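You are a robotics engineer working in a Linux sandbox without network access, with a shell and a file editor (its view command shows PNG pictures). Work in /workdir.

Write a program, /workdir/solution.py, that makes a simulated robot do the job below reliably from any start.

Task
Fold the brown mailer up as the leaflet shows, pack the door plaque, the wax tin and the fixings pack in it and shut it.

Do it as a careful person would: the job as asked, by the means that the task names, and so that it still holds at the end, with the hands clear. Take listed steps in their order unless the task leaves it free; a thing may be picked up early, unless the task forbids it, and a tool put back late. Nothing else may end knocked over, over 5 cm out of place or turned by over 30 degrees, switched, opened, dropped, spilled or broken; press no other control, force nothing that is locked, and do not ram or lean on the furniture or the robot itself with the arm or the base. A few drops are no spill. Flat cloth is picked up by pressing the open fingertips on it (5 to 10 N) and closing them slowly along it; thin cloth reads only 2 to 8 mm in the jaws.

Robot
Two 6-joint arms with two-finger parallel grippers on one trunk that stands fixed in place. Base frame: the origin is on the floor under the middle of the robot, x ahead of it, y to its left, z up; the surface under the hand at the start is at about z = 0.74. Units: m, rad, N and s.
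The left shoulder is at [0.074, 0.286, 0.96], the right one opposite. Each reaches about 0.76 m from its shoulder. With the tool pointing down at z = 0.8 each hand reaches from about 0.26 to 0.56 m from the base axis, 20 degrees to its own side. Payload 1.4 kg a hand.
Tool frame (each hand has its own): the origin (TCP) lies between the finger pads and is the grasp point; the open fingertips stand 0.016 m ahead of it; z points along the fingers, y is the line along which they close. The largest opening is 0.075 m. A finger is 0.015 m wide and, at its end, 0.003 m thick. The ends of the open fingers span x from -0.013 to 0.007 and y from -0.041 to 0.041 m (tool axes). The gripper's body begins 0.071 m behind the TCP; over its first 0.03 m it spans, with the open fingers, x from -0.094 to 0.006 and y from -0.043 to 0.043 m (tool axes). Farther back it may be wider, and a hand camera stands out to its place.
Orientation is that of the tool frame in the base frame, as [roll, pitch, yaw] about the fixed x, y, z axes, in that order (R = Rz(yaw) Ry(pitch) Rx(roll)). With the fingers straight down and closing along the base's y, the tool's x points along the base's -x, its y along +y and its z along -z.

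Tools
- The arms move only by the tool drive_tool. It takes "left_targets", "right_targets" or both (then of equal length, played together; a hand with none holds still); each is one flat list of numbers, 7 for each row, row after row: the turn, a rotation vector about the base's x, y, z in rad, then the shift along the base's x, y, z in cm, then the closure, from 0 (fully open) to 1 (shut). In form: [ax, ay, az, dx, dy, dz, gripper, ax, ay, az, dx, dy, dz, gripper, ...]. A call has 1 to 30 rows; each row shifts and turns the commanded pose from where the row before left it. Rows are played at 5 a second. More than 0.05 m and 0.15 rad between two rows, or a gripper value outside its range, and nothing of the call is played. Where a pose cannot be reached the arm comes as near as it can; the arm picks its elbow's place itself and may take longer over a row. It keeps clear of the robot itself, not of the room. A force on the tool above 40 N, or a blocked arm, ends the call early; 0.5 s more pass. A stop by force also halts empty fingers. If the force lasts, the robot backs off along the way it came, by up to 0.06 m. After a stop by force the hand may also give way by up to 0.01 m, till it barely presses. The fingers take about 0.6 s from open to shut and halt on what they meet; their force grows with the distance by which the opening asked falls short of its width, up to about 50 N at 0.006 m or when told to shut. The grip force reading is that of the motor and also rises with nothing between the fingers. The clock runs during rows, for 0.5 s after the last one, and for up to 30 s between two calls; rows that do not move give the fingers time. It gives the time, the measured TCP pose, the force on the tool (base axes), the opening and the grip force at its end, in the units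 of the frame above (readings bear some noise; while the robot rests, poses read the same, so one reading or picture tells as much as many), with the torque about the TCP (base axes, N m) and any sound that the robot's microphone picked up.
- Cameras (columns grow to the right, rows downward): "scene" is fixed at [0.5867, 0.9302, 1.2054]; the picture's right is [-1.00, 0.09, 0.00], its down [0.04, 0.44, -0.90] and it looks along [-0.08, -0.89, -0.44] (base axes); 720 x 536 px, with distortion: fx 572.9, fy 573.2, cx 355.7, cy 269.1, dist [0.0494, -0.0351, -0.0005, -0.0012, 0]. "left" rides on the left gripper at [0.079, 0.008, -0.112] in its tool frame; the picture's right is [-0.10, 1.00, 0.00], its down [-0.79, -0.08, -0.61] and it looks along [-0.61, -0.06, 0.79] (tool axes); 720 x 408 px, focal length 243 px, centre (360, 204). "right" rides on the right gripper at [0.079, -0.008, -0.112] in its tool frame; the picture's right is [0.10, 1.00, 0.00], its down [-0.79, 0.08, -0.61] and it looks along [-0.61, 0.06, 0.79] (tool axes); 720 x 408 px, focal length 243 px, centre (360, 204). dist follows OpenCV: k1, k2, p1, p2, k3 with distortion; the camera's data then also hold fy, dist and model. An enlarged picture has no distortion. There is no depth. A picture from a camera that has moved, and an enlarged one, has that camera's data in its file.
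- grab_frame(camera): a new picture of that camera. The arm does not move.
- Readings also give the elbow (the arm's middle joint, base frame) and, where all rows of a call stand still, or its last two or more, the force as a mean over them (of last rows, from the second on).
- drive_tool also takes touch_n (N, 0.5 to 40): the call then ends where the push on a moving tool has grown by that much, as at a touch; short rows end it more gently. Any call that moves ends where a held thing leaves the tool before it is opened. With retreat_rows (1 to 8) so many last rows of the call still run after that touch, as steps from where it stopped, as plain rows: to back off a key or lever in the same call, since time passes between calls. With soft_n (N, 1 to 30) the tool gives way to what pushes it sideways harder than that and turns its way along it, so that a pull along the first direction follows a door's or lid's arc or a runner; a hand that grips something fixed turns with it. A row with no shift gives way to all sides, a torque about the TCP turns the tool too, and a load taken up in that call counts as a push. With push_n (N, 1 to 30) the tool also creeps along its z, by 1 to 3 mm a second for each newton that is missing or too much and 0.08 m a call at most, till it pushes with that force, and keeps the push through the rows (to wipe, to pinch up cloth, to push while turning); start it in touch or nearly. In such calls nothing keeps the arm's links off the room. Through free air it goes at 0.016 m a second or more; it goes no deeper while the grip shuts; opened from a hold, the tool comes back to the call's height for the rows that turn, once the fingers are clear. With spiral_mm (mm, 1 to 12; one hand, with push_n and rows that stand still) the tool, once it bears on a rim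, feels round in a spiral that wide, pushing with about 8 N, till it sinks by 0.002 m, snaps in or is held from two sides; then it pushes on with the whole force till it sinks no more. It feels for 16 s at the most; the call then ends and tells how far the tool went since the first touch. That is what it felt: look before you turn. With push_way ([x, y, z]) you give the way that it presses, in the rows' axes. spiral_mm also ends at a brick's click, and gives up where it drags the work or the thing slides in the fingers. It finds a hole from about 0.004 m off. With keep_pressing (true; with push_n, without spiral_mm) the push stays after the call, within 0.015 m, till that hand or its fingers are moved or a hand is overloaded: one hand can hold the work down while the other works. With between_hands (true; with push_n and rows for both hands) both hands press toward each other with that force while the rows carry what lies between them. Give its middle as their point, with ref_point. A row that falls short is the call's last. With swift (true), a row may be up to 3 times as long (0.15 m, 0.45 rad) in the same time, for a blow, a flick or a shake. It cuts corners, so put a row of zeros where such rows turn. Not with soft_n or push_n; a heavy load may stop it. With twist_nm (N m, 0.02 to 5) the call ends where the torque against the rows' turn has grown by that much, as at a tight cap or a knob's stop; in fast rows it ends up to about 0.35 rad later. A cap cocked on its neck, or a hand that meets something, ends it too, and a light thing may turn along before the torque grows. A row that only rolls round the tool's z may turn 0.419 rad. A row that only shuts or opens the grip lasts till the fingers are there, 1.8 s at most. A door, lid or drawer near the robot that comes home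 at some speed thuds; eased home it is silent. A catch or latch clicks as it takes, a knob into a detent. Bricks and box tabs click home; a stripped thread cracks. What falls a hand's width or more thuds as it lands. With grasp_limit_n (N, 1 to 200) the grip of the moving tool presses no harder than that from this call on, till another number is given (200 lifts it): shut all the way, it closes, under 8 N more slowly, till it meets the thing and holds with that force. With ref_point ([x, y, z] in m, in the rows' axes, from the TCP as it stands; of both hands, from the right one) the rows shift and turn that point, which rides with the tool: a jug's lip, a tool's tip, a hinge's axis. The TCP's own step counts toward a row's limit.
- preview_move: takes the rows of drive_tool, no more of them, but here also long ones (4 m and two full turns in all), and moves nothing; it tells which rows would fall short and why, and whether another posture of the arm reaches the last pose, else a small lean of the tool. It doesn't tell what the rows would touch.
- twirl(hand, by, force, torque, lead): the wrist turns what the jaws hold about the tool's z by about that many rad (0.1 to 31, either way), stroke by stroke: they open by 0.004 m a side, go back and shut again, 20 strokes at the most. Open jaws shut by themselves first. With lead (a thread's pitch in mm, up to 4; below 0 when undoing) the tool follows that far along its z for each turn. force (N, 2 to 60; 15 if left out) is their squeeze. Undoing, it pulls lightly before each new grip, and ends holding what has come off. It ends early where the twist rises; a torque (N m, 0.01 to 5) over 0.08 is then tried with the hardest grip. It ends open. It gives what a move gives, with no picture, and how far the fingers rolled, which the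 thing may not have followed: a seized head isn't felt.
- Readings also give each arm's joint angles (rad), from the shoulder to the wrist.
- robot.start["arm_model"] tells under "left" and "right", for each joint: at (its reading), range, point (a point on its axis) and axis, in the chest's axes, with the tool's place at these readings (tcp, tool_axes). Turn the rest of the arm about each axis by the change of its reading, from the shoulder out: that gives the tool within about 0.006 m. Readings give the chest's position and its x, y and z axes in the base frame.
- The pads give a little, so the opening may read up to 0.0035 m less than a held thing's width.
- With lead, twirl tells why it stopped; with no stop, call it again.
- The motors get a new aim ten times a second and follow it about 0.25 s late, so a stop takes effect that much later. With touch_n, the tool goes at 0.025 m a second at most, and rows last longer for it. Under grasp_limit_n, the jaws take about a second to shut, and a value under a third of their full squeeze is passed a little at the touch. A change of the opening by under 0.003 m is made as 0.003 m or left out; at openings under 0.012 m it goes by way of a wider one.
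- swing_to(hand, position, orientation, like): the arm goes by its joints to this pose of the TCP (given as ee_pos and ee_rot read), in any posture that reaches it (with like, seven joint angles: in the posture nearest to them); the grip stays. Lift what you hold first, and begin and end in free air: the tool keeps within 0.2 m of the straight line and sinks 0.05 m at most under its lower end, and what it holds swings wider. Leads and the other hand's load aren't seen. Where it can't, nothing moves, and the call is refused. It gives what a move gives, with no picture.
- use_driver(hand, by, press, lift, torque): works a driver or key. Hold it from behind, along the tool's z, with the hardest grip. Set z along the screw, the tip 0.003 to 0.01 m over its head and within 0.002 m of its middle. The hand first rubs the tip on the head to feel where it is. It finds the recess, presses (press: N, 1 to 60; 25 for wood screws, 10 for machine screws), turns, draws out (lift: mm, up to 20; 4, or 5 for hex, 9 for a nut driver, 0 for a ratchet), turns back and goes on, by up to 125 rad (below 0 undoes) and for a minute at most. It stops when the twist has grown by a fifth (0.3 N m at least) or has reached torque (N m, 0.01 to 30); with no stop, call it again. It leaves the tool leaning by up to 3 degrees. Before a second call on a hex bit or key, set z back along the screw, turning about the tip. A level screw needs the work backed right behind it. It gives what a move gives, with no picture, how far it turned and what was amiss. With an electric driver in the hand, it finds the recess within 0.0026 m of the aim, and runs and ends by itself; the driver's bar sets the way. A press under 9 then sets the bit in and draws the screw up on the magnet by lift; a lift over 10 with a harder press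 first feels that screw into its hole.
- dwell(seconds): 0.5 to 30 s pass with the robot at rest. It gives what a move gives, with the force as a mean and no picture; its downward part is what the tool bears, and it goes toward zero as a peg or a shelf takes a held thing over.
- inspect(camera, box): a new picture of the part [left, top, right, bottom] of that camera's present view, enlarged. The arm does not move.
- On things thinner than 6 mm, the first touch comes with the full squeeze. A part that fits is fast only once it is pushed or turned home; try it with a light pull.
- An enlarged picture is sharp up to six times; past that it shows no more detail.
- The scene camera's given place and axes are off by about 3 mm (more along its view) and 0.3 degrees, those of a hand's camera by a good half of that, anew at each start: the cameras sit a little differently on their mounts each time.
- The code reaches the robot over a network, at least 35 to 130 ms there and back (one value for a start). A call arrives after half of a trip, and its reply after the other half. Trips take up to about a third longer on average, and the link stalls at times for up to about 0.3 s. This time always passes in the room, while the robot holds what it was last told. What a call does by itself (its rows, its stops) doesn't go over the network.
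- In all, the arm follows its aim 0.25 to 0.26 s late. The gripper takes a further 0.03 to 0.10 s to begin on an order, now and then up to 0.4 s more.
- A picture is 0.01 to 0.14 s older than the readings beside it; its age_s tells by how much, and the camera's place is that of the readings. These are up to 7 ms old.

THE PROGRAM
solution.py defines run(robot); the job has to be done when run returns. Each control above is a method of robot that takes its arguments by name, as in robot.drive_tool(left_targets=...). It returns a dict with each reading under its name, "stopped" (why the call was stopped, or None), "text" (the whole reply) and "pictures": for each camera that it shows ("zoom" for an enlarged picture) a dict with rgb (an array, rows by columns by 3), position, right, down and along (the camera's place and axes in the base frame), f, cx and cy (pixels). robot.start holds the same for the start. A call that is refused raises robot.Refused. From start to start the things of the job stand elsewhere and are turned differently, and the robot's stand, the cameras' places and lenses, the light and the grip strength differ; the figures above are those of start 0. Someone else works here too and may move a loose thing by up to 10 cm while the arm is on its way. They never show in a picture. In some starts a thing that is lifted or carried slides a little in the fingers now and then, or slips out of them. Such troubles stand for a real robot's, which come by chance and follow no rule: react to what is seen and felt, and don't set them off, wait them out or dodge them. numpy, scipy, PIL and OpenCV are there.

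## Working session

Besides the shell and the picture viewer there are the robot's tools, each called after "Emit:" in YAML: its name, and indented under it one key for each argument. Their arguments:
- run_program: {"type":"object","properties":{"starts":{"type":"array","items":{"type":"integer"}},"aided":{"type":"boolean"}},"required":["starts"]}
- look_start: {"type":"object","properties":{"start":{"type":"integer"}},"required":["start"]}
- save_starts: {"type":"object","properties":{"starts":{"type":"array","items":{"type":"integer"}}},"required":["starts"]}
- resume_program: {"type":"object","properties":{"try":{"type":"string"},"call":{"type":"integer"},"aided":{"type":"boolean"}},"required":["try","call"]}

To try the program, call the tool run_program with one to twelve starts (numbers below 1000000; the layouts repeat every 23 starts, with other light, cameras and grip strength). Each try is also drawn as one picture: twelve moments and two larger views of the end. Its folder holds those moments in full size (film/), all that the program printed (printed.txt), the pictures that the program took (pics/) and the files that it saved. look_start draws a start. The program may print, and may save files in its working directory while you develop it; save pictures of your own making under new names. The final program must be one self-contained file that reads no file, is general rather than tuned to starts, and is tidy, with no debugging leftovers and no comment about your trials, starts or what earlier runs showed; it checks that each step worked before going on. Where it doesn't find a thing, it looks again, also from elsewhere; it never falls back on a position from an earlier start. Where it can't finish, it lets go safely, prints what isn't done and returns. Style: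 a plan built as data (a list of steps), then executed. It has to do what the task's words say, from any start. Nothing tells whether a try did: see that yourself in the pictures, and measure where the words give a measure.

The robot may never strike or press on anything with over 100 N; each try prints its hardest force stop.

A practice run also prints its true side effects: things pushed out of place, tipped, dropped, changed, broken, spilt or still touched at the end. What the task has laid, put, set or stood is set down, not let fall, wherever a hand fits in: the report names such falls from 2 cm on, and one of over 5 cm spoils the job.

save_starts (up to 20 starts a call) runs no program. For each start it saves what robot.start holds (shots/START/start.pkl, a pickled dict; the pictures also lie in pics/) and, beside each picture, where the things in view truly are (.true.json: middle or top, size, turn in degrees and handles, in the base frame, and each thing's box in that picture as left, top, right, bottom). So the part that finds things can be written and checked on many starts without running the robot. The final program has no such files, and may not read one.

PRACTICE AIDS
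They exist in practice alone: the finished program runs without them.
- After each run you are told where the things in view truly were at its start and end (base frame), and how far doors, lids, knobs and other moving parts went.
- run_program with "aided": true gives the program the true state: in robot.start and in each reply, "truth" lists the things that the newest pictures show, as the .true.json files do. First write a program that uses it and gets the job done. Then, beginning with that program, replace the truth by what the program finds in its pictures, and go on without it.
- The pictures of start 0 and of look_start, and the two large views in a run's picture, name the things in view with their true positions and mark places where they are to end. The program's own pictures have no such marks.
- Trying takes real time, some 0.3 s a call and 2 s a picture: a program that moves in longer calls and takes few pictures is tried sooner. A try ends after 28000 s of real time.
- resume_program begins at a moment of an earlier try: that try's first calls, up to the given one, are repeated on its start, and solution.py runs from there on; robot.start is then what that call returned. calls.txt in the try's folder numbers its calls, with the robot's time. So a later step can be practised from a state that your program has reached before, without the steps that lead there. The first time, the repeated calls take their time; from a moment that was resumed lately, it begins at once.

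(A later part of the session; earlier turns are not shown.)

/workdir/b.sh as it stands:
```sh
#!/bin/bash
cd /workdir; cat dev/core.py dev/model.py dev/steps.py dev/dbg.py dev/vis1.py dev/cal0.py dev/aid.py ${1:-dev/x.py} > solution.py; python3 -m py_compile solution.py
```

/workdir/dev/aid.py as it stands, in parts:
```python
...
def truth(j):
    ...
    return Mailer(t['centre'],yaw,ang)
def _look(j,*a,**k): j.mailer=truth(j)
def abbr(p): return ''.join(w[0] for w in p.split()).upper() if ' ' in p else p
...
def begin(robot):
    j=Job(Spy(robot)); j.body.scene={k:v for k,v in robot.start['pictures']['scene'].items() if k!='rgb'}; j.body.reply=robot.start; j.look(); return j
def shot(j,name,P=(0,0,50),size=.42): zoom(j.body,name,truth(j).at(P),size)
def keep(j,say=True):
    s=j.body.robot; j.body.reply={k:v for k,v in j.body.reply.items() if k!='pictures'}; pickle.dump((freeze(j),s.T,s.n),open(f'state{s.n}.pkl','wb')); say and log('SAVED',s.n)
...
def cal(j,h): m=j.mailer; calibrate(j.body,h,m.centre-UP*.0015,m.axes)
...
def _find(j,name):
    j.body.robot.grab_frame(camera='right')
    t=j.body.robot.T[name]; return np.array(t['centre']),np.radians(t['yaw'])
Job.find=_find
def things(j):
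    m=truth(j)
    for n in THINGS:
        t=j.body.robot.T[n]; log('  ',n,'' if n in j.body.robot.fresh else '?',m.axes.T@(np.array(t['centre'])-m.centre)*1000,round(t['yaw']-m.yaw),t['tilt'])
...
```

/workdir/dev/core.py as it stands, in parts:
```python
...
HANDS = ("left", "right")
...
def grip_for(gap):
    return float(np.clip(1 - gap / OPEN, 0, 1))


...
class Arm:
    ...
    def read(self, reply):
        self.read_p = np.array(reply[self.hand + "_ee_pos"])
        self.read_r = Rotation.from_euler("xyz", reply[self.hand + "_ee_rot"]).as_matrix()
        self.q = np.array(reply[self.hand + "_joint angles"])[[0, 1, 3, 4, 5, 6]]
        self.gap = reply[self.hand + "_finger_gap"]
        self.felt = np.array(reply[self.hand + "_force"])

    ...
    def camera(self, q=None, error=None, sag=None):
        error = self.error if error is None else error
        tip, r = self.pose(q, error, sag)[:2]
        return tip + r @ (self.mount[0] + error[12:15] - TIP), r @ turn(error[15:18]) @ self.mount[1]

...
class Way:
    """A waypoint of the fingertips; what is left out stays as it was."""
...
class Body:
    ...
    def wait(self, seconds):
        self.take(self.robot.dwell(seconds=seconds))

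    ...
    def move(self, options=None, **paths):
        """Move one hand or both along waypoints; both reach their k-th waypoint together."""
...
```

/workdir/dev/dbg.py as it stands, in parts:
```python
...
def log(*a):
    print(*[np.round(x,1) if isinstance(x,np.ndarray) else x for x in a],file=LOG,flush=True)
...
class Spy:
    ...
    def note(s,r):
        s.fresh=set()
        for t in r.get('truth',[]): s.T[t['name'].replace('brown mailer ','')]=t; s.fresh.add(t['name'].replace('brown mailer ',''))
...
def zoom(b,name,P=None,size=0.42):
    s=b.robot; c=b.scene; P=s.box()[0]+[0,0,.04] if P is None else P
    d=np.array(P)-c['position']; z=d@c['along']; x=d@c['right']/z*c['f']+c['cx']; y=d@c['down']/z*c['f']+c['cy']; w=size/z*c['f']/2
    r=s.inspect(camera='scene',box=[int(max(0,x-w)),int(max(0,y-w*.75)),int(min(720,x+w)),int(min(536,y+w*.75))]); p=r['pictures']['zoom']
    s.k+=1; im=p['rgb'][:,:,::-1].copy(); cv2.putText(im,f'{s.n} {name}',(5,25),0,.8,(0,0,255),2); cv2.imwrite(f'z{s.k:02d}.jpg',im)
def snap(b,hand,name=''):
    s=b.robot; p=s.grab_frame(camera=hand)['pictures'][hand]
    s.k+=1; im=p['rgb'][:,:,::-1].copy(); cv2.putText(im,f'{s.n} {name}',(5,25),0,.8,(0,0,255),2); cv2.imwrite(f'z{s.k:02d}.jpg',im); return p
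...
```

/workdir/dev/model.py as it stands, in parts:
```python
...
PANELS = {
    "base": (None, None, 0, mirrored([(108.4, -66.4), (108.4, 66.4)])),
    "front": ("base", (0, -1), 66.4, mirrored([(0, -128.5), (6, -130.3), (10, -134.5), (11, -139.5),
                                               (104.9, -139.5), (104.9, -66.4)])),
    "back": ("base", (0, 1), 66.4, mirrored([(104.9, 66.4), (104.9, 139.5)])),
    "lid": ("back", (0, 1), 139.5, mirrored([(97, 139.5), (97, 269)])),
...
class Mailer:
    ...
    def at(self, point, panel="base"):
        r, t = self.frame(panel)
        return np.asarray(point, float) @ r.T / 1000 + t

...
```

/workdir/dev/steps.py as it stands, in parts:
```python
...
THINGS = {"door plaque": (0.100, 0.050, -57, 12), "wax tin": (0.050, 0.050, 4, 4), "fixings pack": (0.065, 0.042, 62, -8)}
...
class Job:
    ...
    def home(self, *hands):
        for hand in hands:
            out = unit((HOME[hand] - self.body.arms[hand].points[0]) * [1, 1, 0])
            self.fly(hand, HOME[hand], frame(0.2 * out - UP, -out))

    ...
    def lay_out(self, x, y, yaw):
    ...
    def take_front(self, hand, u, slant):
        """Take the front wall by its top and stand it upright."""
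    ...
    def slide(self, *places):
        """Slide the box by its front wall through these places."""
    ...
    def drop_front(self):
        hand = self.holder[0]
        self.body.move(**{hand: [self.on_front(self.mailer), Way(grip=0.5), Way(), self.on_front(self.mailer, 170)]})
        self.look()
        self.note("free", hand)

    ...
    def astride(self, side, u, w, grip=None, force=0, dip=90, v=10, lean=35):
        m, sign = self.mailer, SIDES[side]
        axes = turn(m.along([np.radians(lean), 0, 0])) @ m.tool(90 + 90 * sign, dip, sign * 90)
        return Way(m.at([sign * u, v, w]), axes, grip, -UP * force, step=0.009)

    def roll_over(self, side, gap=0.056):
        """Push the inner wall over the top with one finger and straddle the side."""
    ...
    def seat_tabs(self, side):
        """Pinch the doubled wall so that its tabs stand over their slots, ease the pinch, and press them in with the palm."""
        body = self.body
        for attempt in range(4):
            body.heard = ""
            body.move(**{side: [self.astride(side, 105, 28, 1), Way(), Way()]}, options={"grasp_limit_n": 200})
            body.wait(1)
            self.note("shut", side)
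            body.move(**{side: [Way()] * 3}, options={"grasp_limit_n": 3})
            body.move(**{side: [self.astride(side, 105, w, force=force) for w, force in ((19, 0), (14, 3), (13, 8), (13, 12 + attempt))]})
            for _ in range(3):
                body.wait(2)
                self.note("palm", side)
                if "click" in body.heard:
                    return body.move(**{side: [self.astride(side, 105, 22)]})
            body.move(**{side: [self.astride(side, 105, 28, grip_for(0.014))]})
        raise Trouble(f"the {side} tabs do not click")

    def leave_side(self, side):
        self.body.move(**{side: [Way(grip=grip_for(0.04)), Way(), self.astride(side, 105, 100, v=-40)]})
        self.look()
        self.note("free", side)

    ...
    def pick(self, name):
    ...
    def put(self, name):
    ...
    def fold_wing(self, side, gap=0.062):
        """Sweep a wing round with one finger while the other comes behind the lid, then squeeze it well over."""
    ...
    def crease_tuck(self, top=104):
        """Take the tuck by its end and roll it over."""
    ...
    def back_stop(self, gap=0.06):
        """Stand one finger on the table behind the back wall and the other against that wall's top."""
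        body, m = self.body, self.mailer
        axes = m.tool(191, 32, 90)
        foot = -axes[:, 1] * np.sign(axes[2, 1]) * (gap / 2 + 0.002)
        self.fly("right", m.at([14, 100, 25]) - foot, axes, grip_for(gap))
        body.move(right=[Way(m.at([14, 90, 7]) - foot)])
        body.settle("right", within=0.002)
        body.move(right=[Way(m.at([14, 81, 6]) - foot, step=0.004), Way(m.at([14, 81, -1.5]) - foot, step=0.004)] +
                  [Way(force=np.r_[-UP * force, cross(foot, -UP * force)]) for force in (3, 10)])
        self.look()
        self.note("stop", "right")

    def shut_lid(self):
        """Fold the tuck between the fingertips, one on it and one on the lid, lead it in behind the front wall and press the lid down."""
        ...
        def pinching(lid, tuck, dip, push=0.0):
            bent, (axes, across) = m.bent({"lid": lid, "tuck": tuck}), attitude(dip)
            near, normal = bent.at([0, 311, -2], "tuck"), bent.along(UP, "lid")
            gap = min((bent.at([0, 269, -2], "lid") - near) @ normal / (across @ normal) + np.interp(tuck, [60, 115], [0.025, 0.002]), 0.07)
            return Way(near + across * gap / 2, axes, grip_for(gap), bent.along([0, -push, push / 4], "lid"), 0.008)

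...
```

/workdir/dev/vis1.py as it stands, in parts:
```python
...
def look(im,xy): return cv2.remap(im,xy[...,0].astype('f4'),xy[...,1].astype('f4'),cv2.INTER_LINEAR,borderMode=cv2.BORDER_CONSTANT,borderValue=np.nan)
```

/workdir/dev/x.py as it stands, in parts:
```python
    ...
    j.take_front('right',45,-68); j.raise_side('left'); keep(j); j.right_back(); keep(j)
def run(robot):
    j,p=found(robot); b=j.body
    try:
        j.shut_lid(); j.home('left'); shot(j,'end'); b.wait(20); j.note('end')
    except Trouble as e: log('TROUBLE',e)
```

```bash
cd /workdir && python3 - <<'E'
s=open('dev/steps.py').read()
s=s.replace("m.at([14, 100, 25])","m.at([40, 95, 20])").replace("m.at([14, 90, 7])","m.at([18, 90, 7])").replace("m.at([14, 81, 6])","m.at([18, 81, 6])").replace("m.at([14, 81, -1.5])","m.at([18, 81, -1.5])")
s=s.replace('bent.at([0, 311, -2], "tuck")','bent.at([0, 309, -2], "tuck")')
s=s.replace('''            body.move(**{side: [self.astride(side, 105, 28, 1), Way(), Way()]}, options={"grasp_limit_n": 200})
            body.wait(1)
            self.note("shut", side)
''','''            body.move(**{side: [self.astride(side, 105, 28, 1), Way(), Way()]}, options={"grasp_limit_n": 200})
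            body.wait(1)
            self.note("shut", side)
            if body.arms[side].gap > 0.0105:
                body.move(**{side: [self.astride(side, 102, 24, grip_for(0.02))]})
                continue
''').replace("for attempt in range(4):\n            body.heard","for attempt in range(5):\n            body.heard")
open('dev/steps.py','w').write(s)
s=open('dev/aid.py').read()
s=s.replace("def _look(j,*a,**k): j.mailer=truth(j)","""RECORD=[False]
def pack_pic(p): return {**{k:v for k,v in p.items() if k!='rgb'},'jpg':cv2.imencode('.jpg',p['rgb'],[1,97,cv2.IMWRITE_JPEG_SAMPLING_FACTOR,cv2.IMWRITE_JPEG_SAMPLING_FACTOR_444])[1]}
def scene_box(j,P):
    c=j.body.scene; d=P-c['position']; z=d@c['along']; xy=np.c_[d@c['right']/z*c['f']+c['cx'],d@c['down']/z*c['f']+c['cy']]
    return [int(v) for v in np.r_[np.maximum(xy.min(0)-22,0),np.minimum(xy.max(0)+22,[720,536])]]
def _look(j,*a,**k):
    import sys
    was=j.mailer; j.mailer=m=truth(j)
    if RECORD[0]:
        b=j.body; s=b.robot; P=np.vstack([m.at(np.c_[np.array(o),np.zeros(len(o))],p) for p,(_,_,_,o) in PANELS.items()])
        pics={'zoom':s.inspect(camera='scene',box=scene_box(j,P))['pictures']['zoom']}; j.mailer=truth(j)
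        if any(abs(v)>4 for v in m.angles.values()):
          for h in HANDS:
            c,C=b.arms[h].camera(); d=(m.at([0,0,40])-c)@C
            if d[2]>.5*np.linalg.norm(d): pics[h]=s.grab_frame(camera=h)['pictures'][h]; j.mailer=truth(j)
        m=j.mailer
        pickle.dump(dict(tag=sys._getframe(1).f_code.co_name,pics={k:pack_pic(p) for k,p in pics.items()},T=s.T,m=(m.centre,m.yaw,m.angles),was=was and (was.centre,was.yaw,was.angles),
            arms={h:dict(q=a.q,error=a.error,gap=a.gap,cam=a.camera()) for h,a in b.arms.items()}),open(f'look{s.n:04d}.pkl','wb'))""")
s=s.replace("""    j.body.robot.grab_frame(camera='right')
""","""    p=j.body.robot.grab_frame(camera='right')['pictures']['right']; a=j.body.arms['right']
    pickle.dump(dict(name=name,pic=pack_pic(p),T=j.body.robot.T,fresh=j.body.robot.fresh,q=a.q,error=a.error,gap=a.gap,cam=a.camera()),open(f'find{j.body.robot.n:04d}.pkl','wb'))
""")
s=s.replace("def shot(j,name,P=(0,0,50),size=.42): zoom(","def shot(j,name,P=(0,0,50),size=.42): RECORD[0] or zoom(")
open('dev/aid.py','w').write(s)
s=open('dev/x.py').read()
s=s[:s.index('def run(robot)')]+'''def rolls(j):
    b=j.body
    j.roll_over('left'); j.seat_tabs('left'); b.move(left=[Way(),Way()],options={'grasp_limit_n':40}); j.drop_front()
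    j.roll_over('right'); j.seat_tabs('right'); j.leave_side('right'); j.home('right'); j.leave_side('left'); j.home('left')
def packing(j):
    for n in THINGS: j.pick(n); j.put(n)
    snap(j.body,'right'); things(j)
def closing(j):
    j.look(); j.take_front('right',45,-68); j.slide((.385,.145,-88)); j.fold_wing('left')
    j.home('left'); j.drop_front(); j.home('right'); j.take_front('left',-55,48); j.fold_wing('right'); j.crease_tuck()
    j.slide((.378,.14,-97)); j.drop_front(); j.back_stop(); keep(j); j.shut_lid(); j.home('left','right'); j.look(); j.note('end')
def run(robot):
    RECORD[0]=True
    j=begin(robot); j.home('right')
    try:
        for h in HANDS: cal(j,h); j.home(h)
        for f in (lambda j:j.lay_out(.405,.19,-25),walls,ears,sides,rolls,packing,closing): log('==',f.__name__); f(j); keep(j)
    except Trouble as e: log('TROUBLE',e)
'''
open('dev/x.py','w').write(s)
E
./b.sh
```

```text
(no output)
```

Emit:
run_program:
  starts: [23,26,31,36,40,30]
  aided: true

```text
start 23: the program ran to its end; ended at 55 s after 50 calls; force stops 0; side effects: none; picture: runs/082_start23/film.png
truly, at the start (base frame, m): brown mailer middle [0.434, 0.152, 0.741], turned -29.0 degrees; door plaque middle [0.393, -0.33, 0.765], turned 16.0 degrees; brown mailer inside top [0.435, 0.155, 0.743], turned -29.0 degrees; wax tin middle [0.374, -0.252, 0.765], turned 13.0 degrees; fixings pack middle [0.356, -0.174, 0.765], turned 8.0 degrees; brown mailer left front ear middle [0.266, 0.128, 0.741], turned to -0.0 degrees (shut 90.0, open 0.0); brown mailer front wall middle [0.384, 0.062, 0.741], turned to 0.0 degrees (shut 90.0, open 0.0); order board middle [0.374, -0.252, 0.748], turned 13.0 degrees; brown mailer left outer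 wall middle [0.307, 0.222, 0.741], turned to -0.0 degrees (shut 90.0, open 0.0); brown mailer left wall top middle [0.272, 0.241, 0.741], turned to 0.0 degrees (shut 90.0, open 0.0); brown mailer left inner wall middle [0.237, 0.26, 0.741], turned to -0.0 degrees (shut 90.0, open 0.0); brown mailer left back ear middle [0.365, 0.306, 0.741], turned to 0.0 degrees (shut 90.0, open 0.0); brown mailer right front ear middle [0.502, -0.003, 0.741], turned to -0.0 degrees (shut 90.0, open 0.0); brown mailer back wall middle [0.484, 0.242, 0.741], turned to -0.0 degrees (shut 90.0, open 0.0); brown mailer right outer wall middle [0.56, 0.082, 0.741], turned to 0.0 degrees (shut 90.0, open 0.0); brown mailer right wall top middle [0.595, 0.062, 0.741], turned to 0.0 degrees (shut 90.0, open 0.0)
truly, at the end (base frame, m): brown mailer middle [0.434, 0.152, 0.741], turned -29.0 degrees; door plaque middle [0.393, -0.33, 0.765], turned 16.0 degrees; brown mailer inside top [0.435, 0.155, 0.743], turned -29.0 degrees; wax tin middle [0.374, -0.252, 0.765], turned 13.0 degrees; fixings pack middle [0.356, -0.174, 0.765], turned 8.0 degrees; brown mailer front wall middle [0.384, 0.062, 0.741], turned to 0.0 degrees (shut 90.0, open 0.0); brown mailer right outer wall middle [0.56, 0.082, 0.741], turned to 0.0 degrees (shut 90.0, open 0.0); brown mailer right front ear middle [0.502, -0.003, 0.741], turned to -0.0 degrees (shut 90.0, open 0.0); brown mailer back wall middle [0.484, 0.242, 0.741], turned to -0.0 degrees (shut 90.0, open 0.0); brown mailer right wall top middle [0.595, 0.062, 0.741], turned to 0.0 degrees (shut 90.0, open 0.0); brown mailer right back ear middle [0.601, 0.175, 0.741], turned to 0.0 degrees (shut 90.0, open 0.0); brown mailer right inner wall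 middle [0.63, 0.043, 0.741], turned to 0.0 degrees (shut 90.0, open 0.0); brown mailer left outer wall middle [0.307, 0.222, 0.741], turned to -0.0 degrees (shut 90.0, open 0.0); brown mailer left front ear middle [0.266, 0.128, 0.741], turned to -0.0 degrees (shut 90.0, open 0.0); brown mailer left back ear middle [0.365, 0.306, 0.741], turned to 0.0 degrees (shut 90.0, open 0.0); brown mailer lid middle [0.533, 0.331, 0.741], turned to 0.0 degrees (shut 90.0, open 0.0)
truly, parts that move: brown mailer left front ear turns from 90 (shut) to 0 (open) degrees: -0 at the start, -0 to -0 on the way, -0 at the end; brown mailer front wall turns from 90 (shut) to 0 (open) degrees: 0 at the start, 0 to 0 on the way, 0 at the end; brown mailer left outer wall turns from 90 (shut) to 0 (open) degrees: -0 at the start, -0 to -0 on the way, -0 at the end; brown mailer left wall top turns from 90 (shut) to 0 (open) degrees: 0 at the start, 0 to 0 on the way, 0 at the end; brown mailer left inner wall turns from 90 (shut) to 0 (open) degrees: -0 at the start, -0 to -0 on the way, -0 at the end; brown mailer left back ear turns from 90 (shut) to 0 (open) degrees: 0 at the start, 0 to 0 on the way, 0 at the end; brown mailer right front ear turns from 90 (shut) to 0 (open) degrees: -0 at the start, -0 to -0 on the way, -0 at the end; brown mailer back wall turns from 90 (shut) to 0 (open) degrees: -0 at the start, -0 to -0 on the way, -0 at the end

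start 26: the program ran to its end; ended at 196 s after 141 calls; force stops 0; side effects: mailer is still touched; picture: runs/082_start26/film.png
truly, at the start (base frame, m): brown mailer middle [0.421, 0.084, 0.741], turned -78.0 degrees; door plaque middle [0.324, -0.145, 0.765], turned -173.0 degrees; brown mailer inside top [0.425, 0.085, 0.743], turned -78.0 degrees; wax tin middle [0.329, -0.225, 0.765], turned -176.0 degrees; fixings pack middle [0.334, -0.305, 0.765], turned 179.0 degrees; brown mailer front wall middle [0.32, 0.063, 0.741], turned to 0.0 degrees (shut 90.0, open 0.0); order board middle [0.329, -0.225, 0.748], turned -176.0 degrees; brown mailer left front ear middle [0.293, 0.196, 0.741], turned to -0.0 degrees (shut 90.0, open 0.0); brown mailer left outer wall middle [0.391, 0.226, 0.741], turned to 0.0 degrees (shut 90.0, open 0.0); brown mailer right front ear middle [0.349, -0.069, 0.741], turned to -0.0 degrees (shut 90.0, open 0.0); brown mailer left wall top middle [0.383, 0.265, 0.741], turned to 0.0 degrees (shut 90.0, open 0.0); brown mailer back wall middle [0.522, 0.106, 0.741], turned to -0.0 degrees (shut 90.0, open 0.0); brown mailer right outer wall middle [0.451, -0.057, 0.741], turned to 0.0 degrees (shut 90.0, open 0.0); brown mailer right inner wall middle [0.467, -0.135, 0.741], turned to 0.0 degrees (shut 90.0, open 0.0); brown mailer left inner wall middle [0.374, 0.304, 0.741], turned to 0.0 degrees (shut 90.0, open 0.0); brown mailer right wall top middle [0.459, -0.096, 0.741], turned to 0.0 degrees (shut 90.0, open 0.0)
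truly, at the end (base frame, m): brown mailer middle [0.402, 0.183, 0.741], turned -24.0 degrees; door plaque middle [0.324, -0.145, 0.765], turned -173.0 degrees; brown mailer inside top [0.403, 0.187, 0.743], turned -24.0 degrees; wax tin middle [0.329, -0.225, 0.765], turned -176.0 degrees; fixings pack middle [0.334, -0.305, 0.765], turned 179.0 degrees; brown mailer front wall middle [0.361, 0.089, 0.742], turned to 0.0 degrees (shut 90.0, open 0.0); brown mailer right outer wall middle [0.535, 0.125, 0.742], turned to 0.0 degrees (shut 90.0, open 0.0); brown mailer tuck flap middle [0.523, 0.46, 0.742], turned to -0.0 degrees (shut 90.0, open 0.0); brown mailer right front ear middle [0.485, 0.036, 0.742], turned to 0.0 degrees (shut 90.0, open 0.0); brown mailer right wall top middle [0.571, 0.109, 0.742], turned to 0.0 degrees (shut 90.0, open 0.0); brown mailer back wall middle [0.443, 0.278, 0.741], turned to -0.0 degrees (shut 90.0, open 0.0); brown mailer lid middle [0.484, 0.371, 0.742], turned to 0.0 degrees (shut 90.0, open 0.0); brown mailer right back ear middle [0.566, 0.222, 0.742], turned to 0.1 degrees (shut 90.0, open 0.0); brown mailer left lid wing middle [0.37, 0.421, 0.742], turned to 0.0 degrees (shut 90.0, open 0.0); brown mailer right inner wall middle [0.607, 0.093, 0.742], turned to 0.0 degrees (shut 90.0, open 0.0); brown mailer left front ear middle [0.237, 0.144, 0.742], turned to 0.0 degrees (shut 90.0, open 0.0)
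truly, parts that move: brown mailer front wall turns from 90 (shut) to 0 (open) degrees: 0 at the start, 0 to 0 on the way, 0 at the end; brown mailer left front ear turns from 90 (shut) to 0 (open) degrees: -0 at the start, -0 to -0 on the way, 0 at the end; brown mailer left outer wall turns from 90 (shut) to 0 (open) degrees: 0 at the start, 0 to 0 on the way, 0 at the end; brown mailer right front ear turns from 90 (shut) to 0 (open) degrees: -0 at the start, -0 to -0 on the way, 0 at the end; brown mailer left wall top turns from 90 (shut) to 0 (open) degrees: 0 at the start, 0 to 0 on the way, -0 at the end; brown mailer back wall turns from 90 (shut) to 0 (open) degrees: -0 at the start, -0 to 5.8 on the way, -0 at the end; brown mailer right outer wall turns from 90 (shut) to 0 (open) degrees: 0 at the start, 0 to 0 on the way, 0 at the end; brown mailer right inner wall turns from 90 (shut) to 0 (open) degrees: 0 at the start, 0 to 0 on the way, 0 at the end

start 31: the program ran to its end; ended at 670 s after 395 calls; force stops 0; side effects: mailer plaque is still touched; picture: runs/082_start31/film.png
truly, at the start (base frame, m): brown mailer middle [0.376, 0.112, 0.741], turned -59.0 degrees; door plaque middle [0.474, -0.234, 0.765], turned 93.0 degrees; brown mailer inside top [0.38, 0.114, 0.743], turned -59.0 degrees; wax tin middle [0.394, -0.234, 0.765], turned 90.0 degrees; fixings pack middle [0.314, -0.234, 0.765], turned 85.0 degrees; brown mailer front wall middle [0.288, 0.059, 0.741], turned to 0.0 degrees (shut 90.0, open 0.0); brown mailer left front ear middle [0.22, 0.175, 0.741], turned to -0.0 degrees (shut 90.0, open 0.0); brown mailer right front ear middle [0.359, -0.056, 0.741], turned to -0.0 degrees (shut 90.0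, open 0.0); brown mailer left outer wall middle [0.301, 0.236, 0.741], turned to 0.0 degrees (shut 90.0, open 0.0); brown mailer right outer wall middle [0.451, -0.012, 0.741], turned to 0.0 degrees (shut 90.0, open 0.0); brown mailer back wall middle [0.465, 0.165, 0.741], turned to -0.0 degrees (shut 90.0, open 0.0); order board middle [0.394, -0.234, 0.748], turned 90.0 degrees; brown mailer left wall top middle [0.281, 0.27, 0.741], turned to 0.0 degrees (shut 90.0, open 0.0); brown mailer right wall top middle [0.472, -0.046, 0.741], turned to 0.0 degrees (shut 90.0, open 0.0); brown mailer left back ear middle [0.394, 0.28, 0.741], turned to 0.0 degrees (shut 90.0, open 0.0); brown mailer right back ear middle [0.533, 0.049, 0.741], turned to 0.0 degrees (shut 90.0, open 0.0)
truly, at the end (base frame, m): brown mailer middle [0.337, 0.164, 0.742], turned -69.0 degrees; door plaque middle [0.414, 0.229, 1.042], turned 73.0 degrees; brown mailer inside top [0.34, 0.166, 0.743], turned -69.0 degrees; wax tin middle [0.394, -0.234, 0.765], turned 90.0 degrees; fixings pack middle [0.314, -0.234, 0.765], turned 85.0 degrees; brown mailer tuck flap middle [0.387, 0.184, 0.977], turned to 0.9 degrees (shut 90.0, open 0.0); brown mailer lid middle [0.394, 0.187, 0.879], turned to 4.4 degrees (shut 90.0, open 0.0); brown mailer left lid wing middle [0.349, 0.303, 0.88], turned to 0.0 degrees (shut 90.0, open 0.0); brown mailer right lid wing middle [0.44, 0.07, 0.88], turned to 0.0 degrees (shut 90.0, open 0.0); brown mailer left wall top middle [0.299, 0.262, 0.815], turned to 80.4 degrees (shut 90.0, open 0.0); brown mailer back wall middle [0.399, 0.188, 0.778], turned to 89.9 degrees (shut 90.0, open 0.0); brown mailer right wall top middle [0.375, 0.066, 0.815],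 turned to 81.5 degrees (shut 90.0, open 0.0); brown mailer left inner wall middle [0.3, 0.259, 0.78], turned to 99.0 degrees (shut 90.0, open 0.0); brown mailer left outer wall middle [0.297, 0.265, 0.778], turned to 89.7 degrees (shut 90.0, open 0.0); brown mailer right back ear middle [0.409, 0.079, 0.777], turned to 89.6 degrees (shut 90.0, open 0.0); brown mailer left front ear middle [0.264, 0.249, 0.777], turned to 89.6 degrees (shut 90.0, open 0.0)
truly, parts that move: brown mailer front wall turns from 90 (shut) to 0 (open) degrees: 0 at the start, 0 to 133 on the way, 88.7 at the end; brown mailer left front ear turns from 90 (shut) to 0 (open) degrees: -0 at the start, -0 to 145.9 on the way, 89.6 at the end; brown mailer right front ear turns from 90 (shut) to 0 (open) degrees: -0 at the start, -0 to 130.2 on the way, 89.6 at the end; brown mailer left outer wall turns from 90 (shut) to 0 (open) degrees: 0 at the start, 0 to 90.3 on the way, 89.7 at the end; brown mailer right outer wall turns from 90 (shut) to 0 (open) degrees: 0 at the start, 0 to 90.2 on the way, 89.7 at the end; brown mailer back wall turns from 90 (shut) to 0 (open) degrees: -0 at the start, -0 to 150.9 on the way, 89.9 at the end; brown mailer left wall top turns from 90 (shut) to 0 (open) degrees: 0 at the start, 0 to 98.9 on the way, 80.4 at the end; brown mailer right wall top turns from 90 (shut) to 0 (open) degrees: 0 at the start, 0 to 99.2 on the way, 81.5 at the end

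start 36: the program ran to its end; ended at 740 s after 407 calls; force stops 0; side effects: mailer right inner is still touched; mailer left side is still touched; mailer left inner is still touched; picture: runs/082_start36/film.png
truly, at the start (base frame, m): brown mailer middle [0.406, 0.168, 0.741], turned -61.0 degrees; door plaque middle [0.515, -0.184, 0.765], turned 91.0 degrees; brown mailer inside top [0.41, 0.17, 0.743], turned -61.0 degrees; wax tin middle [0.435, -0.181, 0.765], turned 88.0 degrees; fixings pack middle [0.355, -0.178, 0.765], turned 83.0 degrees; order board middle [0.435, -0.181, 0.748], turned 88.0 degrees; brown mailer right front ear middle [0.382, 0.001, 0.741], turned to -0.0 degrees (shut 90.0, open 0.0); brown mailer front wall middle [0.316, 0.119, 0.741], turned to 0.0 degrees (shut 90.0, open 0.0); brown mailer left front ear middle [0.252, 0.238, 0.741], turned to -0.0 degrees (shut 90.0, open 0.0); brown mailer right inner wall middle [0.514, -0.028, 0.741], turned to 0.0 degrees (shut 90.0, open 0.0); brown mailer right wall top middle [0.495, 0.006, 0.741], turned to 0.0 degrees (shut 90.0, open 0.0); brown mailer right outer wall middle [0.476, 0.041, 0.741], turned to 0.0 degrees (shut 90.0, open 0.0); brown mailer left outer wall middle [0.336, 0.295, 0.741], turned to 0.0 degrees (shut 90.0, open 0.0); brown mailer left wall top middle [0.317, 0.33, 0.741], turned to 0.0 degrees (shut 90.0, open 0.0); brown mailer back wall middle [0.497, 0.218, 0.741], turned to -0.0 degrees (shut 90.0, open 0.0); brown mailer left inner wall middle [0.298, 0.365, 0.741], turned to 0.0 degrees (shut 90.0, open 0.0)
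truly, at the end (base frame, m): brown mailer middle [0.386, 0.174, 0.745], turned -89.0 degrees; door plaque middle [0.515, -0.177, 0.765], turned 90.0 degrees; wax tin middle [0.385, -0.158, 0.765], turned 101.0 degrees; fixings pack middle [0.34, -0.17, 0.765], turned 92.0 degrees; brown mailer left outer wall middle [0.385, 0.28, 0.786], turned to 90.3 degrees (shut 90.0, open 0.0); brown mailer left inner wall middle [0.385, 0.274, 0.787], turned to 100.9 degrees (shut 90.0, open 0.0); brown mailer right inner wall middle [0.389, -0.002, 0.784], turned to 1.3 degrees (shut 90.0, open 0.0); brown mailer right wall top middle [0.389, -0.007, 0.745], turned to 96.3 degrees (shut 90.0, open 0.0); brown mailer left front ear middle [0.346, 0.277, 0.786], turned to 90.0 degrees (shut 90.0, open 0.0); brown mailer right outer wall middle [0.388, 0.029, 0.742], turned to 2.2 degrees (shut 90.0, open 0.0); brown mailer left back ear middle [0.423, 0.278, 0.786], turned to 90.0 degrees (shut 90.0, open 0.0); brown mailer left wall top middle [0.385, 0.275, 0.823], turned to 79.4 degrees (shut 90.0, open 0.0); brown mailer right front ear middle [0.345, 0.052, 0.777], turned to 59.4 degrees (shut 90.0, open 0.0); brown mailer right back ear middle [0.431, 0.052, 0.777], turned to 57.0 degrees (shut 90.0, open 0.0); brown mailer front wall middle [0.318, 0.171, 0.782], turned to 87.2 degrees (shut 90.0, open 0.0); brown mailer back wall middle [0.454, 0.173, 0.782], turned to 87.3 degrees (shut 90.0, open 0.0)
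truly, parts that move: brown mailer right front ear turns from 90 (shut) to 0 (open) degrees: -0 at the start, -0 to 127.3 on the way, 59.4 at the end; brown mailer front wall turns from 90 (shut) to 0 (open) degrees: 0 at the start, 0 to 131.4 on the way, 87.2 at the end; brown mailer left front ear turns from 90 (shut) to 0 (open) degrees: -0 at the start, -0 to 146.9 on the way, 90 at the end; brown mailer right inner wall turns from 90 (shut) to 0 (open) degrees: 0 at the start, -0.7 to 13.7 on the way, 1.3 at the end; brown mailer right wall top turns from 90 (shut) to 0 (open) degrees: 0 at the start, 0 to 106.2 on the way, 96.3 at the end; brown mailer right outer wall turns from 90 (shut) to 0 (open) degrees: 0 at the start, 0 to 81.5 on the way, 2.2 at the end; brown mailer left outer wall turns from 90 (shut) to 0 (open) degrees: 0 at the start, 0 to 90.3 on the way, 90.3 at the end; brown mailer left wall top turns from 90 (shut) to 0 (open) degrees: 0 at the start, -0.1 to 80.1 on the way, 79.4 at the end

start 40: the program ran to its end; ended at 182 s after 124 calls; force stops 0; side effects: mailer is still touched; picture: runs/082_start40/film.png
truly, at the start (base frame, m): brown mailer middle [0.462, 0.279, 0.741], turned -83.0 degrees; door plaque middle [0.398, -0.05, 0.765], turned -101.0 degrees; brown mailer inside top [0.466, 0.28, 0.743], turned -83.0 degrees; wax tin middle [0.476, -0.069, 0.765], turned -104.0 degrees; fixings pack middle [0.554, -0.089, 0.765], turned -109.0 degrees; brown mailer front wall middle [0.36, 0.266, 0.741], turned to 0.0 degrees (shut 90.0, open 0.0); brown mailer right front ear middle [0.378, 0.133, 0.741], turned to -0.0 degrees (shut 90.0, open 0.0); brown mailer right outer wall middle [0.48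, 0.136, 0.741], turned to 0.0 degrees (shut 90.0, open 0.0); brown mailer left front ear middle [0.344, 0.401, 0.741], turned to -0.0 degrees (shut 90.0, open 0.0); brown mailer right wall top middle [0.485, 0.096, 0.741], turned to 0.0 degrees (shut 90.0, open 0.0); brown mailer right inner wall middle [0.49, 0.057, 0.741], turned to 0.0 degrees (shut 90.0, open 0.0); brown mailer left outer wall middle [0.444, 0.423, 0.741], turned to 0.0 degrees (shut 90.0, open 0.0); brown mailer back wall middle [0.564, 0.292, 0.741], turned to -0.0 degrees (shut 90.0, open 0.0); brown mailer right back ear middle [0.58, 0.158, 0.741], turned to 0.0 degrees (shut 90.0, open 0.0); brown mailer left wall top middle [0.439, 0.463, 0.741], turned to 0.0 degrees (shut 90.0, open 0.0); brown mailer left back ear middle [0.546, 0.426, 0.741], turned to 0.0 degrees (shut 90.0, open 0.0)
truly, at the end (base frame, m): brown mailer middle [0.407, 0.185, 0.741], turned -21.0 degrees; door plaque middle [0.398, -0.05, 0.765], turned -101.0 degrees; brown mailer inside top [0.409, 0.188, 0.743], turned -21.0 degrees; wax tin middle [0.476, -0.069, 0.765], turned -104.0 degrees; fixings pack middle [0.554, -0.089, 0.765], turned -109.0 degrees; brown mailer front wall middle [0.37, 0.089, 0.742], turned to 0.1 degrees (shut 90.0, open 0.0); brown mailer tuck flap middle [0.517, 0.466, 0.748], turned to 0.0 degrees (shut 90.0, open 0.0); brown mailer right outer wall middle [0.542, 0.132, 0.742], turned to 0.0 degrees (shut 90.0, open 0.0); brown mailer right front ear middle [0.496, 0.041, 0.742], turned to 0.0 degrees (shut 90.0, open 0.0); brown mailer right wall top middle [0.579, 0.117, 0.742], turned to 0.0 degrees (shut 90.0, open 0.0); brown mailer back wall middle [0.445, 0.281, 0.741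], turned to -0.0 degrees (shut 90.0, open 0.0); brown mailer lid middle [0.481, 0.375, 0.744], turned to 2.3 degrees (shut 90.0, open 0.0); brown mailer right back ear middle [0.57, 0.23, 0.742], turned to 0.1 degrees (shut 90.0, open 0.0); brown mailer left lid wing middle [0.366, 0.421, 0.744], turned to -0.0 degrees (shut 90.0, open 0.0); brown mailer right inner wall middle [0.616, 0.103, 0.742], turned to -0.0 degrees (shut 90.0, open 0.0); brown mailer left front ear middle [0.244, 0.139, 0.742], turned to 0.2 degrees (shut 90.0, open 0.0)
truly, parts that move: brown mailer front wall turns from 90 (shut) to 0 (open) degrees: 0 at the start, 0 to 0.1 on the way, 0.1 at the end; brown mailer right front ear turns from 90 (shut) to 0 (open) degrees: -0 at the start, -0 to -0 on the way, 0 at the end; brown mailer right outer wall turns from 90 (shut) to 0 (open) degrees: 0 at the start, -0.1 to 0.1 on the way, 0 at the end; brown mailer left front ear turns from 90 (shut) to 0 (open) degrees: -0 at the start, -0 to 0.2 on the way, 0.2 at the end; brown mailer right wall top turns from 90 (shut) to 0 (open) degrees: 0 at the start, -0.1 to 0 on the way, 0 at the end; brown mailer right inner wall turns from 90 (shut) to 0 (open) degrees: 0 at the start, 0 to 0 on the way, -0 at the end; brown mailer left outer wall turns from 90 (shut) to 0 (open) degrees: 0 at the start, -0.6 to 0 on the way, -0 at the end; brown mailer back wall turns from 90 (shut) to 0 (open) degrees: -0 at the start, -0 to 5.6 on the way, -0 at the end

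start 30: the program ran to its end; ended at 702 s after 404 calls; force stops 0; side effects: none; picture: runs/082_start30/film.png
truly, at the start (base frame, m): brown mailer middle [0.293, 0.131, 0.741], turned -103.0 degrees; door plaque middle [0.227, -0.204, 0.765], turned -93.0 degrees; brown mailer inside top [0.297, 0.131, 0.743], turned -103.0 degrees; wax tin middle [0.306, -0.212, 0.765], turned -96.0 degrees; fixings pack middle [0.386, -0.22, 0.765], turned -101.0 degrees; order board middle [0.306, -0.212, 0.748], turned -96.0 degrees; brown mailer back wall middle [0.394, 0.108, 0.741], turned to -0.0 degrees (shut 90.0, open 0.0); brown mailer right outer wall middle [0.26, -0.01, 0.741], turned to 0.0 degrees (shut 90.0, open 0.0); brown mailer right back ear middle [0.362, -0.023, 0.741], turned to 0.0 degrees (shut 90.0, open 0.0); brown mailer right inner wall middle [0.242, -0.087, 0.741], turned to 0.0 degrees (shut 90.0, open 0.0); brown mailer front wall middle [0.193, 0.155, 0.741], turned to 0.0 degrees (shut 90.0, open 0.0); brown mailer right wall top middle [0.251, -0.049, 0.741], turned to 0.0 degrees (shut 90.0, open 0.0); brown mailer lid middle [0.492, 0.085, 0.741], turned to 0.0 degrees (shut 90.0, open 0.0); brown mailer left back ear middle [0.423, 0.24, 0.741], turned to 0.0 degrees (shut 90.0, open 0.0); brown mailer right front ear middle [0.163, 0.023, 0.741], turned to -0.0 degrees (shut 90.0, open 0.0); brown mailer left outer wall middle [0.326, 0.273, 0.741], turned to 0.0 degrees (shut 90.0, open 0.0)
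truly, at the end (base frame, m): brown mailer middle [0.387, 0.147, 0.741], turned -92.0 degrees; door plaque middle [0.227, -0.204, 0.765], turned -93.0 degrees; brown mailer inside top [0.391, 0.147, 0.743], turned -92.0 degrees; wax tin middle [0.306, -0.212, 0.765], turned -96.0 degrees; fixings pack middle [0.386, -0.22, 0.765], turned -101.0 degrees; order board middle [0.306, -0.212, 0.748], turned -96.0 degrees; brown mailer left lid wing middle [0.459, 0.269, 0.88], turned to 0.0 degrees (shut 90.0, open 0.0); brown mailer right lid wing middle [0.452, 0.02, 0.88], turned to 0.0 degrees (shut 90.0, open 0.0); brown mailer left wall top middle [0.391, 0.252, 0.815], turned to 81.9 degrees (shut 90.0, open 0.0); brown mailer left front ear middle [0.354, 0.253, 0.777], turned to 89.6 degrees (shut 90.0, open 0.0); brown mailer left outer wall middle [0.391, 0.255, 0.778], turned to 89.7 degrees (shut 90.0, open 0.0); brown mailer right wall top middle [0.384, 0.042, 0.815], turned to 81.7 degrees (shut 90.0, open 0.0); brown mailer left inner wall middle [0.39, 0.248, 0.779], turned to 97.5 degrees (shut 90.0, open 0.0); brown mailer left back ear middle [0.428, 0.251, 0.777], turned to 89.6 degrees (shut 90.0, open 0.0); brown mailer right front ear middle [0.347, 0.043, 0.777], turned to 89.6 degrees (shut 90.0, open 0.0); brown mailer right outer wall middle [0.384, 0.038, 0.778], turned to 89.7 degrees (shut 90.0, open 0.0)
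truly, parts that move: brown mailer back wall turns from 90 (shut) to 0 (open) degrees: -0 at the start, -0 to 151 on the way, 88.8 at the end; brown mailer right outer wall turns from 90 (shut) to 0 (open) degrees: 0 at the start, 0 to 90.1 on the way, 89.7 at the end; brown mailer right back ear turns from 90 (shut) to 0 (open) degrees: 0 at the start, -43.9 to 134.2 on the way, 89.6 at the end; brown mailer right inner wall turns from 90 (shut) to 0 (open) degrees: 0 at the start, 0 to 110.5 on the way, 97.7 at the end; brown mailer front wall turns from 90 (shut) to 0 (open) degrees: 0 at the start, 0 to 130.6 on the way, 88.9 at the end; brown mailer right wall top turns from 90 (shut) to 0 (open) degrees: 0 at the start, 0 to 99 on the way, 81.7 at the end; brown mailer lid turns from 90 (shut) to 0 (open) degrees: 0 at the start, -14.3 to 28.9 on the way, 1 at the end; brown mailer left back ear turns from 90 (shut) to 0 (open) degrees: 0 at the start, -43.9 to 133 on the way, 89.6 at the end
```

```bash
cd /workdir; for d in runs/082_*; do echo $d; tail -n 2 $d/log.txt | cut -c1-230; tail -n 1 $d/printed.txt | cut -c1-200; done
```

```text
runs/082_start23
   !#50 right hand out of reach, approached as far as the arm can: row 7 (row 7: joint 3 at its end (1 is at the shoulder); short by 0.007 m and 0.07 rad) ['right hand out of reach, approached as far as the arm can'] None
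TROUBLE a pose was out of reach
runs/082_start26
#141 t196 free L[-44,326,83] e[1,2,-1] F[-2,-1,0] gap74.8/0N |  | 402,183,-24.0  
TROUBLE the lid lies flat
runs/082_start30
== packing
TROUBLE the door plaque is out of reach
runs/082_start31
   !#395 right hand out of reach, approached as far as the arm can: row 16 (row 16: the arm is stretched; short by 0.009 m and 0.035 rad) ['right hand out of reach, approached as far as the arm can'] None
TROUBLE a pose was out of reach
runs/082_start36
#406 t739 palm R[170,6,14] e[37,-5,1] F[4,0,24] gap3.1/6N | front=87 RFE=59 RBE=57 RO=2 RT=98 LFE=90 LBE=90 LO=90 LT=79 LI=101 | 386,174,-88.9 tilt2 
TROUBLE the right tabs do not click
runs/082_start40
#124 t181 free L[-45,322,85] e[0,1,2] F[0,-1,-2] gap75.1/0N | lid=2 | 407,185,-21.0  
TROUBLE the lid lies flat
```

```bash
cd /workdir; for s in 26 40 31 36 30; do echo S$s; grep -E "^(left|right) \[" runs/082_start$s/log.txt; grep -A9 "== walls" runs/082_start$s/log.txt | tail -n 8 | cut -c1-150; done
```

```text
S26
left [  5. -10.   2.  30.  32. -35.   9.  -3.  -3.   5.  -4.  -3.  -1.  -0.   1.   1.  -2.   0.]
right [ -2.  -6.  -3.  15.  -6. 104.   5.  -4.  -3.  -4.  -4.  -2.  -2.  -1.   1.  -0.   1.   0.]
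#128 t166 hold R[33,-32,-7] e[-7,-7,-10] F[-1,-3,18] |  | 406,190,-26.6  
#135 t177 down L[-64,310,4] e[-1,1,1] F[2,-1,5] gap74.6/0N |  | 406,190,-27.0  
#136 t180 in L[-61,297,4] e[1,-2,1] F[1,7,3] gap75.0/2N |  | 406,190,-27.0  
#137 t185 yield L[-57,282,81] e[-11,-10,-5] F[0,10,1] gap75.0/2N | back=6 lid=12 tuck=6 | 402,184,-24.0  
#138 t187 up L[-61,199,109] e[-13,-73,-10] F[1,3,0] gap74.8/0N |  | 402,183,-24.0  
#139 t192 held L[-61,199,110] e[-14,-73,-9] F[3,2,0] gap74.8/0N R[34,-25,-7] e[-6,-6,-9] F[-1,-5,21] |  | 402,183,-24.0  
#141 t196 free L[-44,326,83] e[1,2,-1] F[-2,-1,0] gap74.8/0N |  | 402,183,-24.0  
TROUBLE the lid lies flat
S40
left [ -4.  -9.  12.  29. -11. -39.  11.  -3.  -2.   2.  -8.   3.   1.  -0.   0.  -1.   0.   0.]
right [ -4.  -4.  -3.  -2. -22. -15.   2.  -2.  -1. -10.  -3.  -2.  -2.  -1.   0.  -1.  -1.   0.]
#114 t154 hold R[36,-32,-7] e[-4,-7,-9] F[-1,-6,20] |  | 410,189,-23.6  
#118 t162 down L[-62,308,3] e[0,0,0] F[0,0,4] gap74.8/0N |  | 410,190,-24.0  
#119 t165 in L[-59,295,3] e[3,-3,1] F[1,8,4] gap75.1/1N |  | 410,190,-24.0  
#120 t170 yield L[-58,280,81] e[-8,-9,-5] F[0,9,1] gap75.1/0N | back=6 lid=12 tuck=7 | 407,185,-22.0  
#121 t172 up L[-60,196,112] e[-13,-73,-7] F[1,1,0] gap75.1/0N | lid=2 | 407,185,-21.0  
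#122 t177 held L[-60,195,112] e[-13,-74,-7] F[2,1,-1] gap75.1/0N R[37,-29,-7] e[-3,-7,-9] F[-2,-4,20] | lid=2 | 407,185,-21.0  
#124 t181 free L[-45,322,85] e[0,1,2] F[0,-1,-2] gap75.1/0N | lid=2 | 407,185,-21.0  
TROUBLE the lid lies flat
S31
left [  4.  -7.   4. -21.  26.  32.  -3.  -1.   0.   4.  -6.  -2.   2.   0.  -0.   1.   1.  -0.]
right [ -4.  -9.  -9.  46. -11.  16.   9.  -2.  -7.  -7.  -2.  -2.  -1.  -1.  -0.   1.  -1.   0.]
#132 t168 down L[-62,307,5] e[-2,-2,2] F[2,1,6] gap74.9/0N |  | 406,190,-27.0  
#133 t170 in L[-60,295,4] e[1,-2,2] F[-2,6,2] gap75.1/0N |  | 407,190,-27.0  
#134 t176 yield L[-60,285,73] e[1,2,-13] F[-2,11,2] gap75.1/0N | back=5 lid=11 tuck=5 | 406,189,-27.0  
#135 t178 up L[-59,266,109] e[1,4,-10] F[-1,11,4] gap75.1/1N | back=2 lid=26 tuck=9 | 406,189,-27.0  
#136 t182 held L[-60,264,109] e[1,2,-10] F[-1,11,5] gap75.1/0N R[35,-31,-9] e[-5,-7,-11] F[-1,-6,21] | lid=29 tuck=9 | 406,189,-27.0  
#140 t187 free L[-65,311,81] e[-3,-2,-2] F[2,2,0] gap75.1/0N | lid=10 tuck=1 | 406,189,-27.0  MISS 22
#144 t201 up L[-76,-20,221] e[-2,-2,3] F[0,3,0] | back=94 lid=27 tuck=1 | 409,191,-28.0  
#150 t211 free L[-108,232,184] e[0,-1,0] F[0,-1,0] | back=45 lid=13 tuck=1 | 408,190,-28.0  
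S36
left [ -4. -12.  -1. -25. -25. -26.  -5.  -0.  -2.   9.  -2.   3.   1.   1.   0.   2.   2.  -0.]
right [  6.   4. -65. 100.  47.  -0.   6.  -1.  -8.  -4.   2.   4.   2.   3.   2.   1.  -1.  -1.]
#135 t184 down L[-63,310,4] e[-1,0,2] F[0,-2,5] gap75.0/0N |  | 406,189,-26.0  
#136 t187 in L[-60,295,4] e[1,-3,1] F[-1,5,1] gap75.0/0N |  | 406,189,-26.0  
#137 t192 yield L[-57,284,77] e[-6,-5,-9] F[0,8,1] gap75.0/0N | back=6 lid=11 tuck=5 | 403,185,-24.0  
#138 t194 up L[-56,270,107] e[-5,2,-12] F[-1,11,2] gap75.0/0N | back=7 lid=18 tuck=8 | 403,185,-24.0  
#139 t199 held L[-57,268,107] e[-6,0,-12] F[-1,12,3] gap75.0/0N R[34,-31,-12] e[-6,-10,-14] F[-1,-4,20] | back=4 lid=23 tuck=8 | 403,185,-24.0  
#143 t203 free L[-53,320,79] e[-3,1,-4] F[2,3,0] gap75.0/0N | lid=7 tuck=1 | 403,185,-24.0  MISS 15
#149 t220 up L[-75,-20,219] e[-3,-3,0] F[0,2,0] | back=99 lid=21 tuck=1 | 405,187,-25.0  
#155 t231 free L[-112,232,183] e[-1,0,-1] F[0,-2,0] | back=47 lid=9 tuck=1 | 404,185,-26.0  
S30
left [ -3.  -6.   1.  26. -16. -32.   8.  -1.  -2.   8. -11.   2.   2.  -0.  -1.  -1.   2.   0.]
right [  7.  -3.  -3. -27.  24.  52.  -6.  -4.  -2.  -4.  -9.   4.   0.   1.   3.   1.   3.  -0.]
#153 t210 down L[-58,310,6] e[-1,0,3] F[0,-2,4] gap74.7/0N |  | 407,192,-24.0  
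#154 t213 in L[-56,297,7] e[2,-2,4] F[1,6,4] gap75.0/1N |  | 407,192,-24.0  
#155 t218 yield L[-57,282,82] e[-11,-11,-4] F[-1,8,2] gap75.0/1N | back=6 lid=11 tuck=6 | 403,185,-22.0  
#156 t220 up L[-59,266,113] e[-16,-11,-6] F[-1,12,3] gap75.0/1N | back=4 lid=23 tuck=9 | 402,181,-21.0  
#157 t225 held L[-55,264,114] e[-17,-14,-5] F[0,10,4] gap75.0/1N R[40,-24,-6] e[1,-8,-9] F[-3,-6,20] | lid=29 tuck=9 | 402,181,-20.0  
#161 t229 free L[-31,331,88] e[3,2,4] F[0,0,-1] gap74.8/0N | lid=8 | 402,181,-20.0  
#166 t246 up L[-76,-19,218] e[-4,-3,-1] F[1,1,1] | back=95 lid=26 tuck=1 | 403,182,-21.0  
#172 t256 free L[-108,233,181] e[-1,-1,-2] F[-1,-2,0] | back=45 lid=12 tuck=1 | 403,182,-21.0  
```

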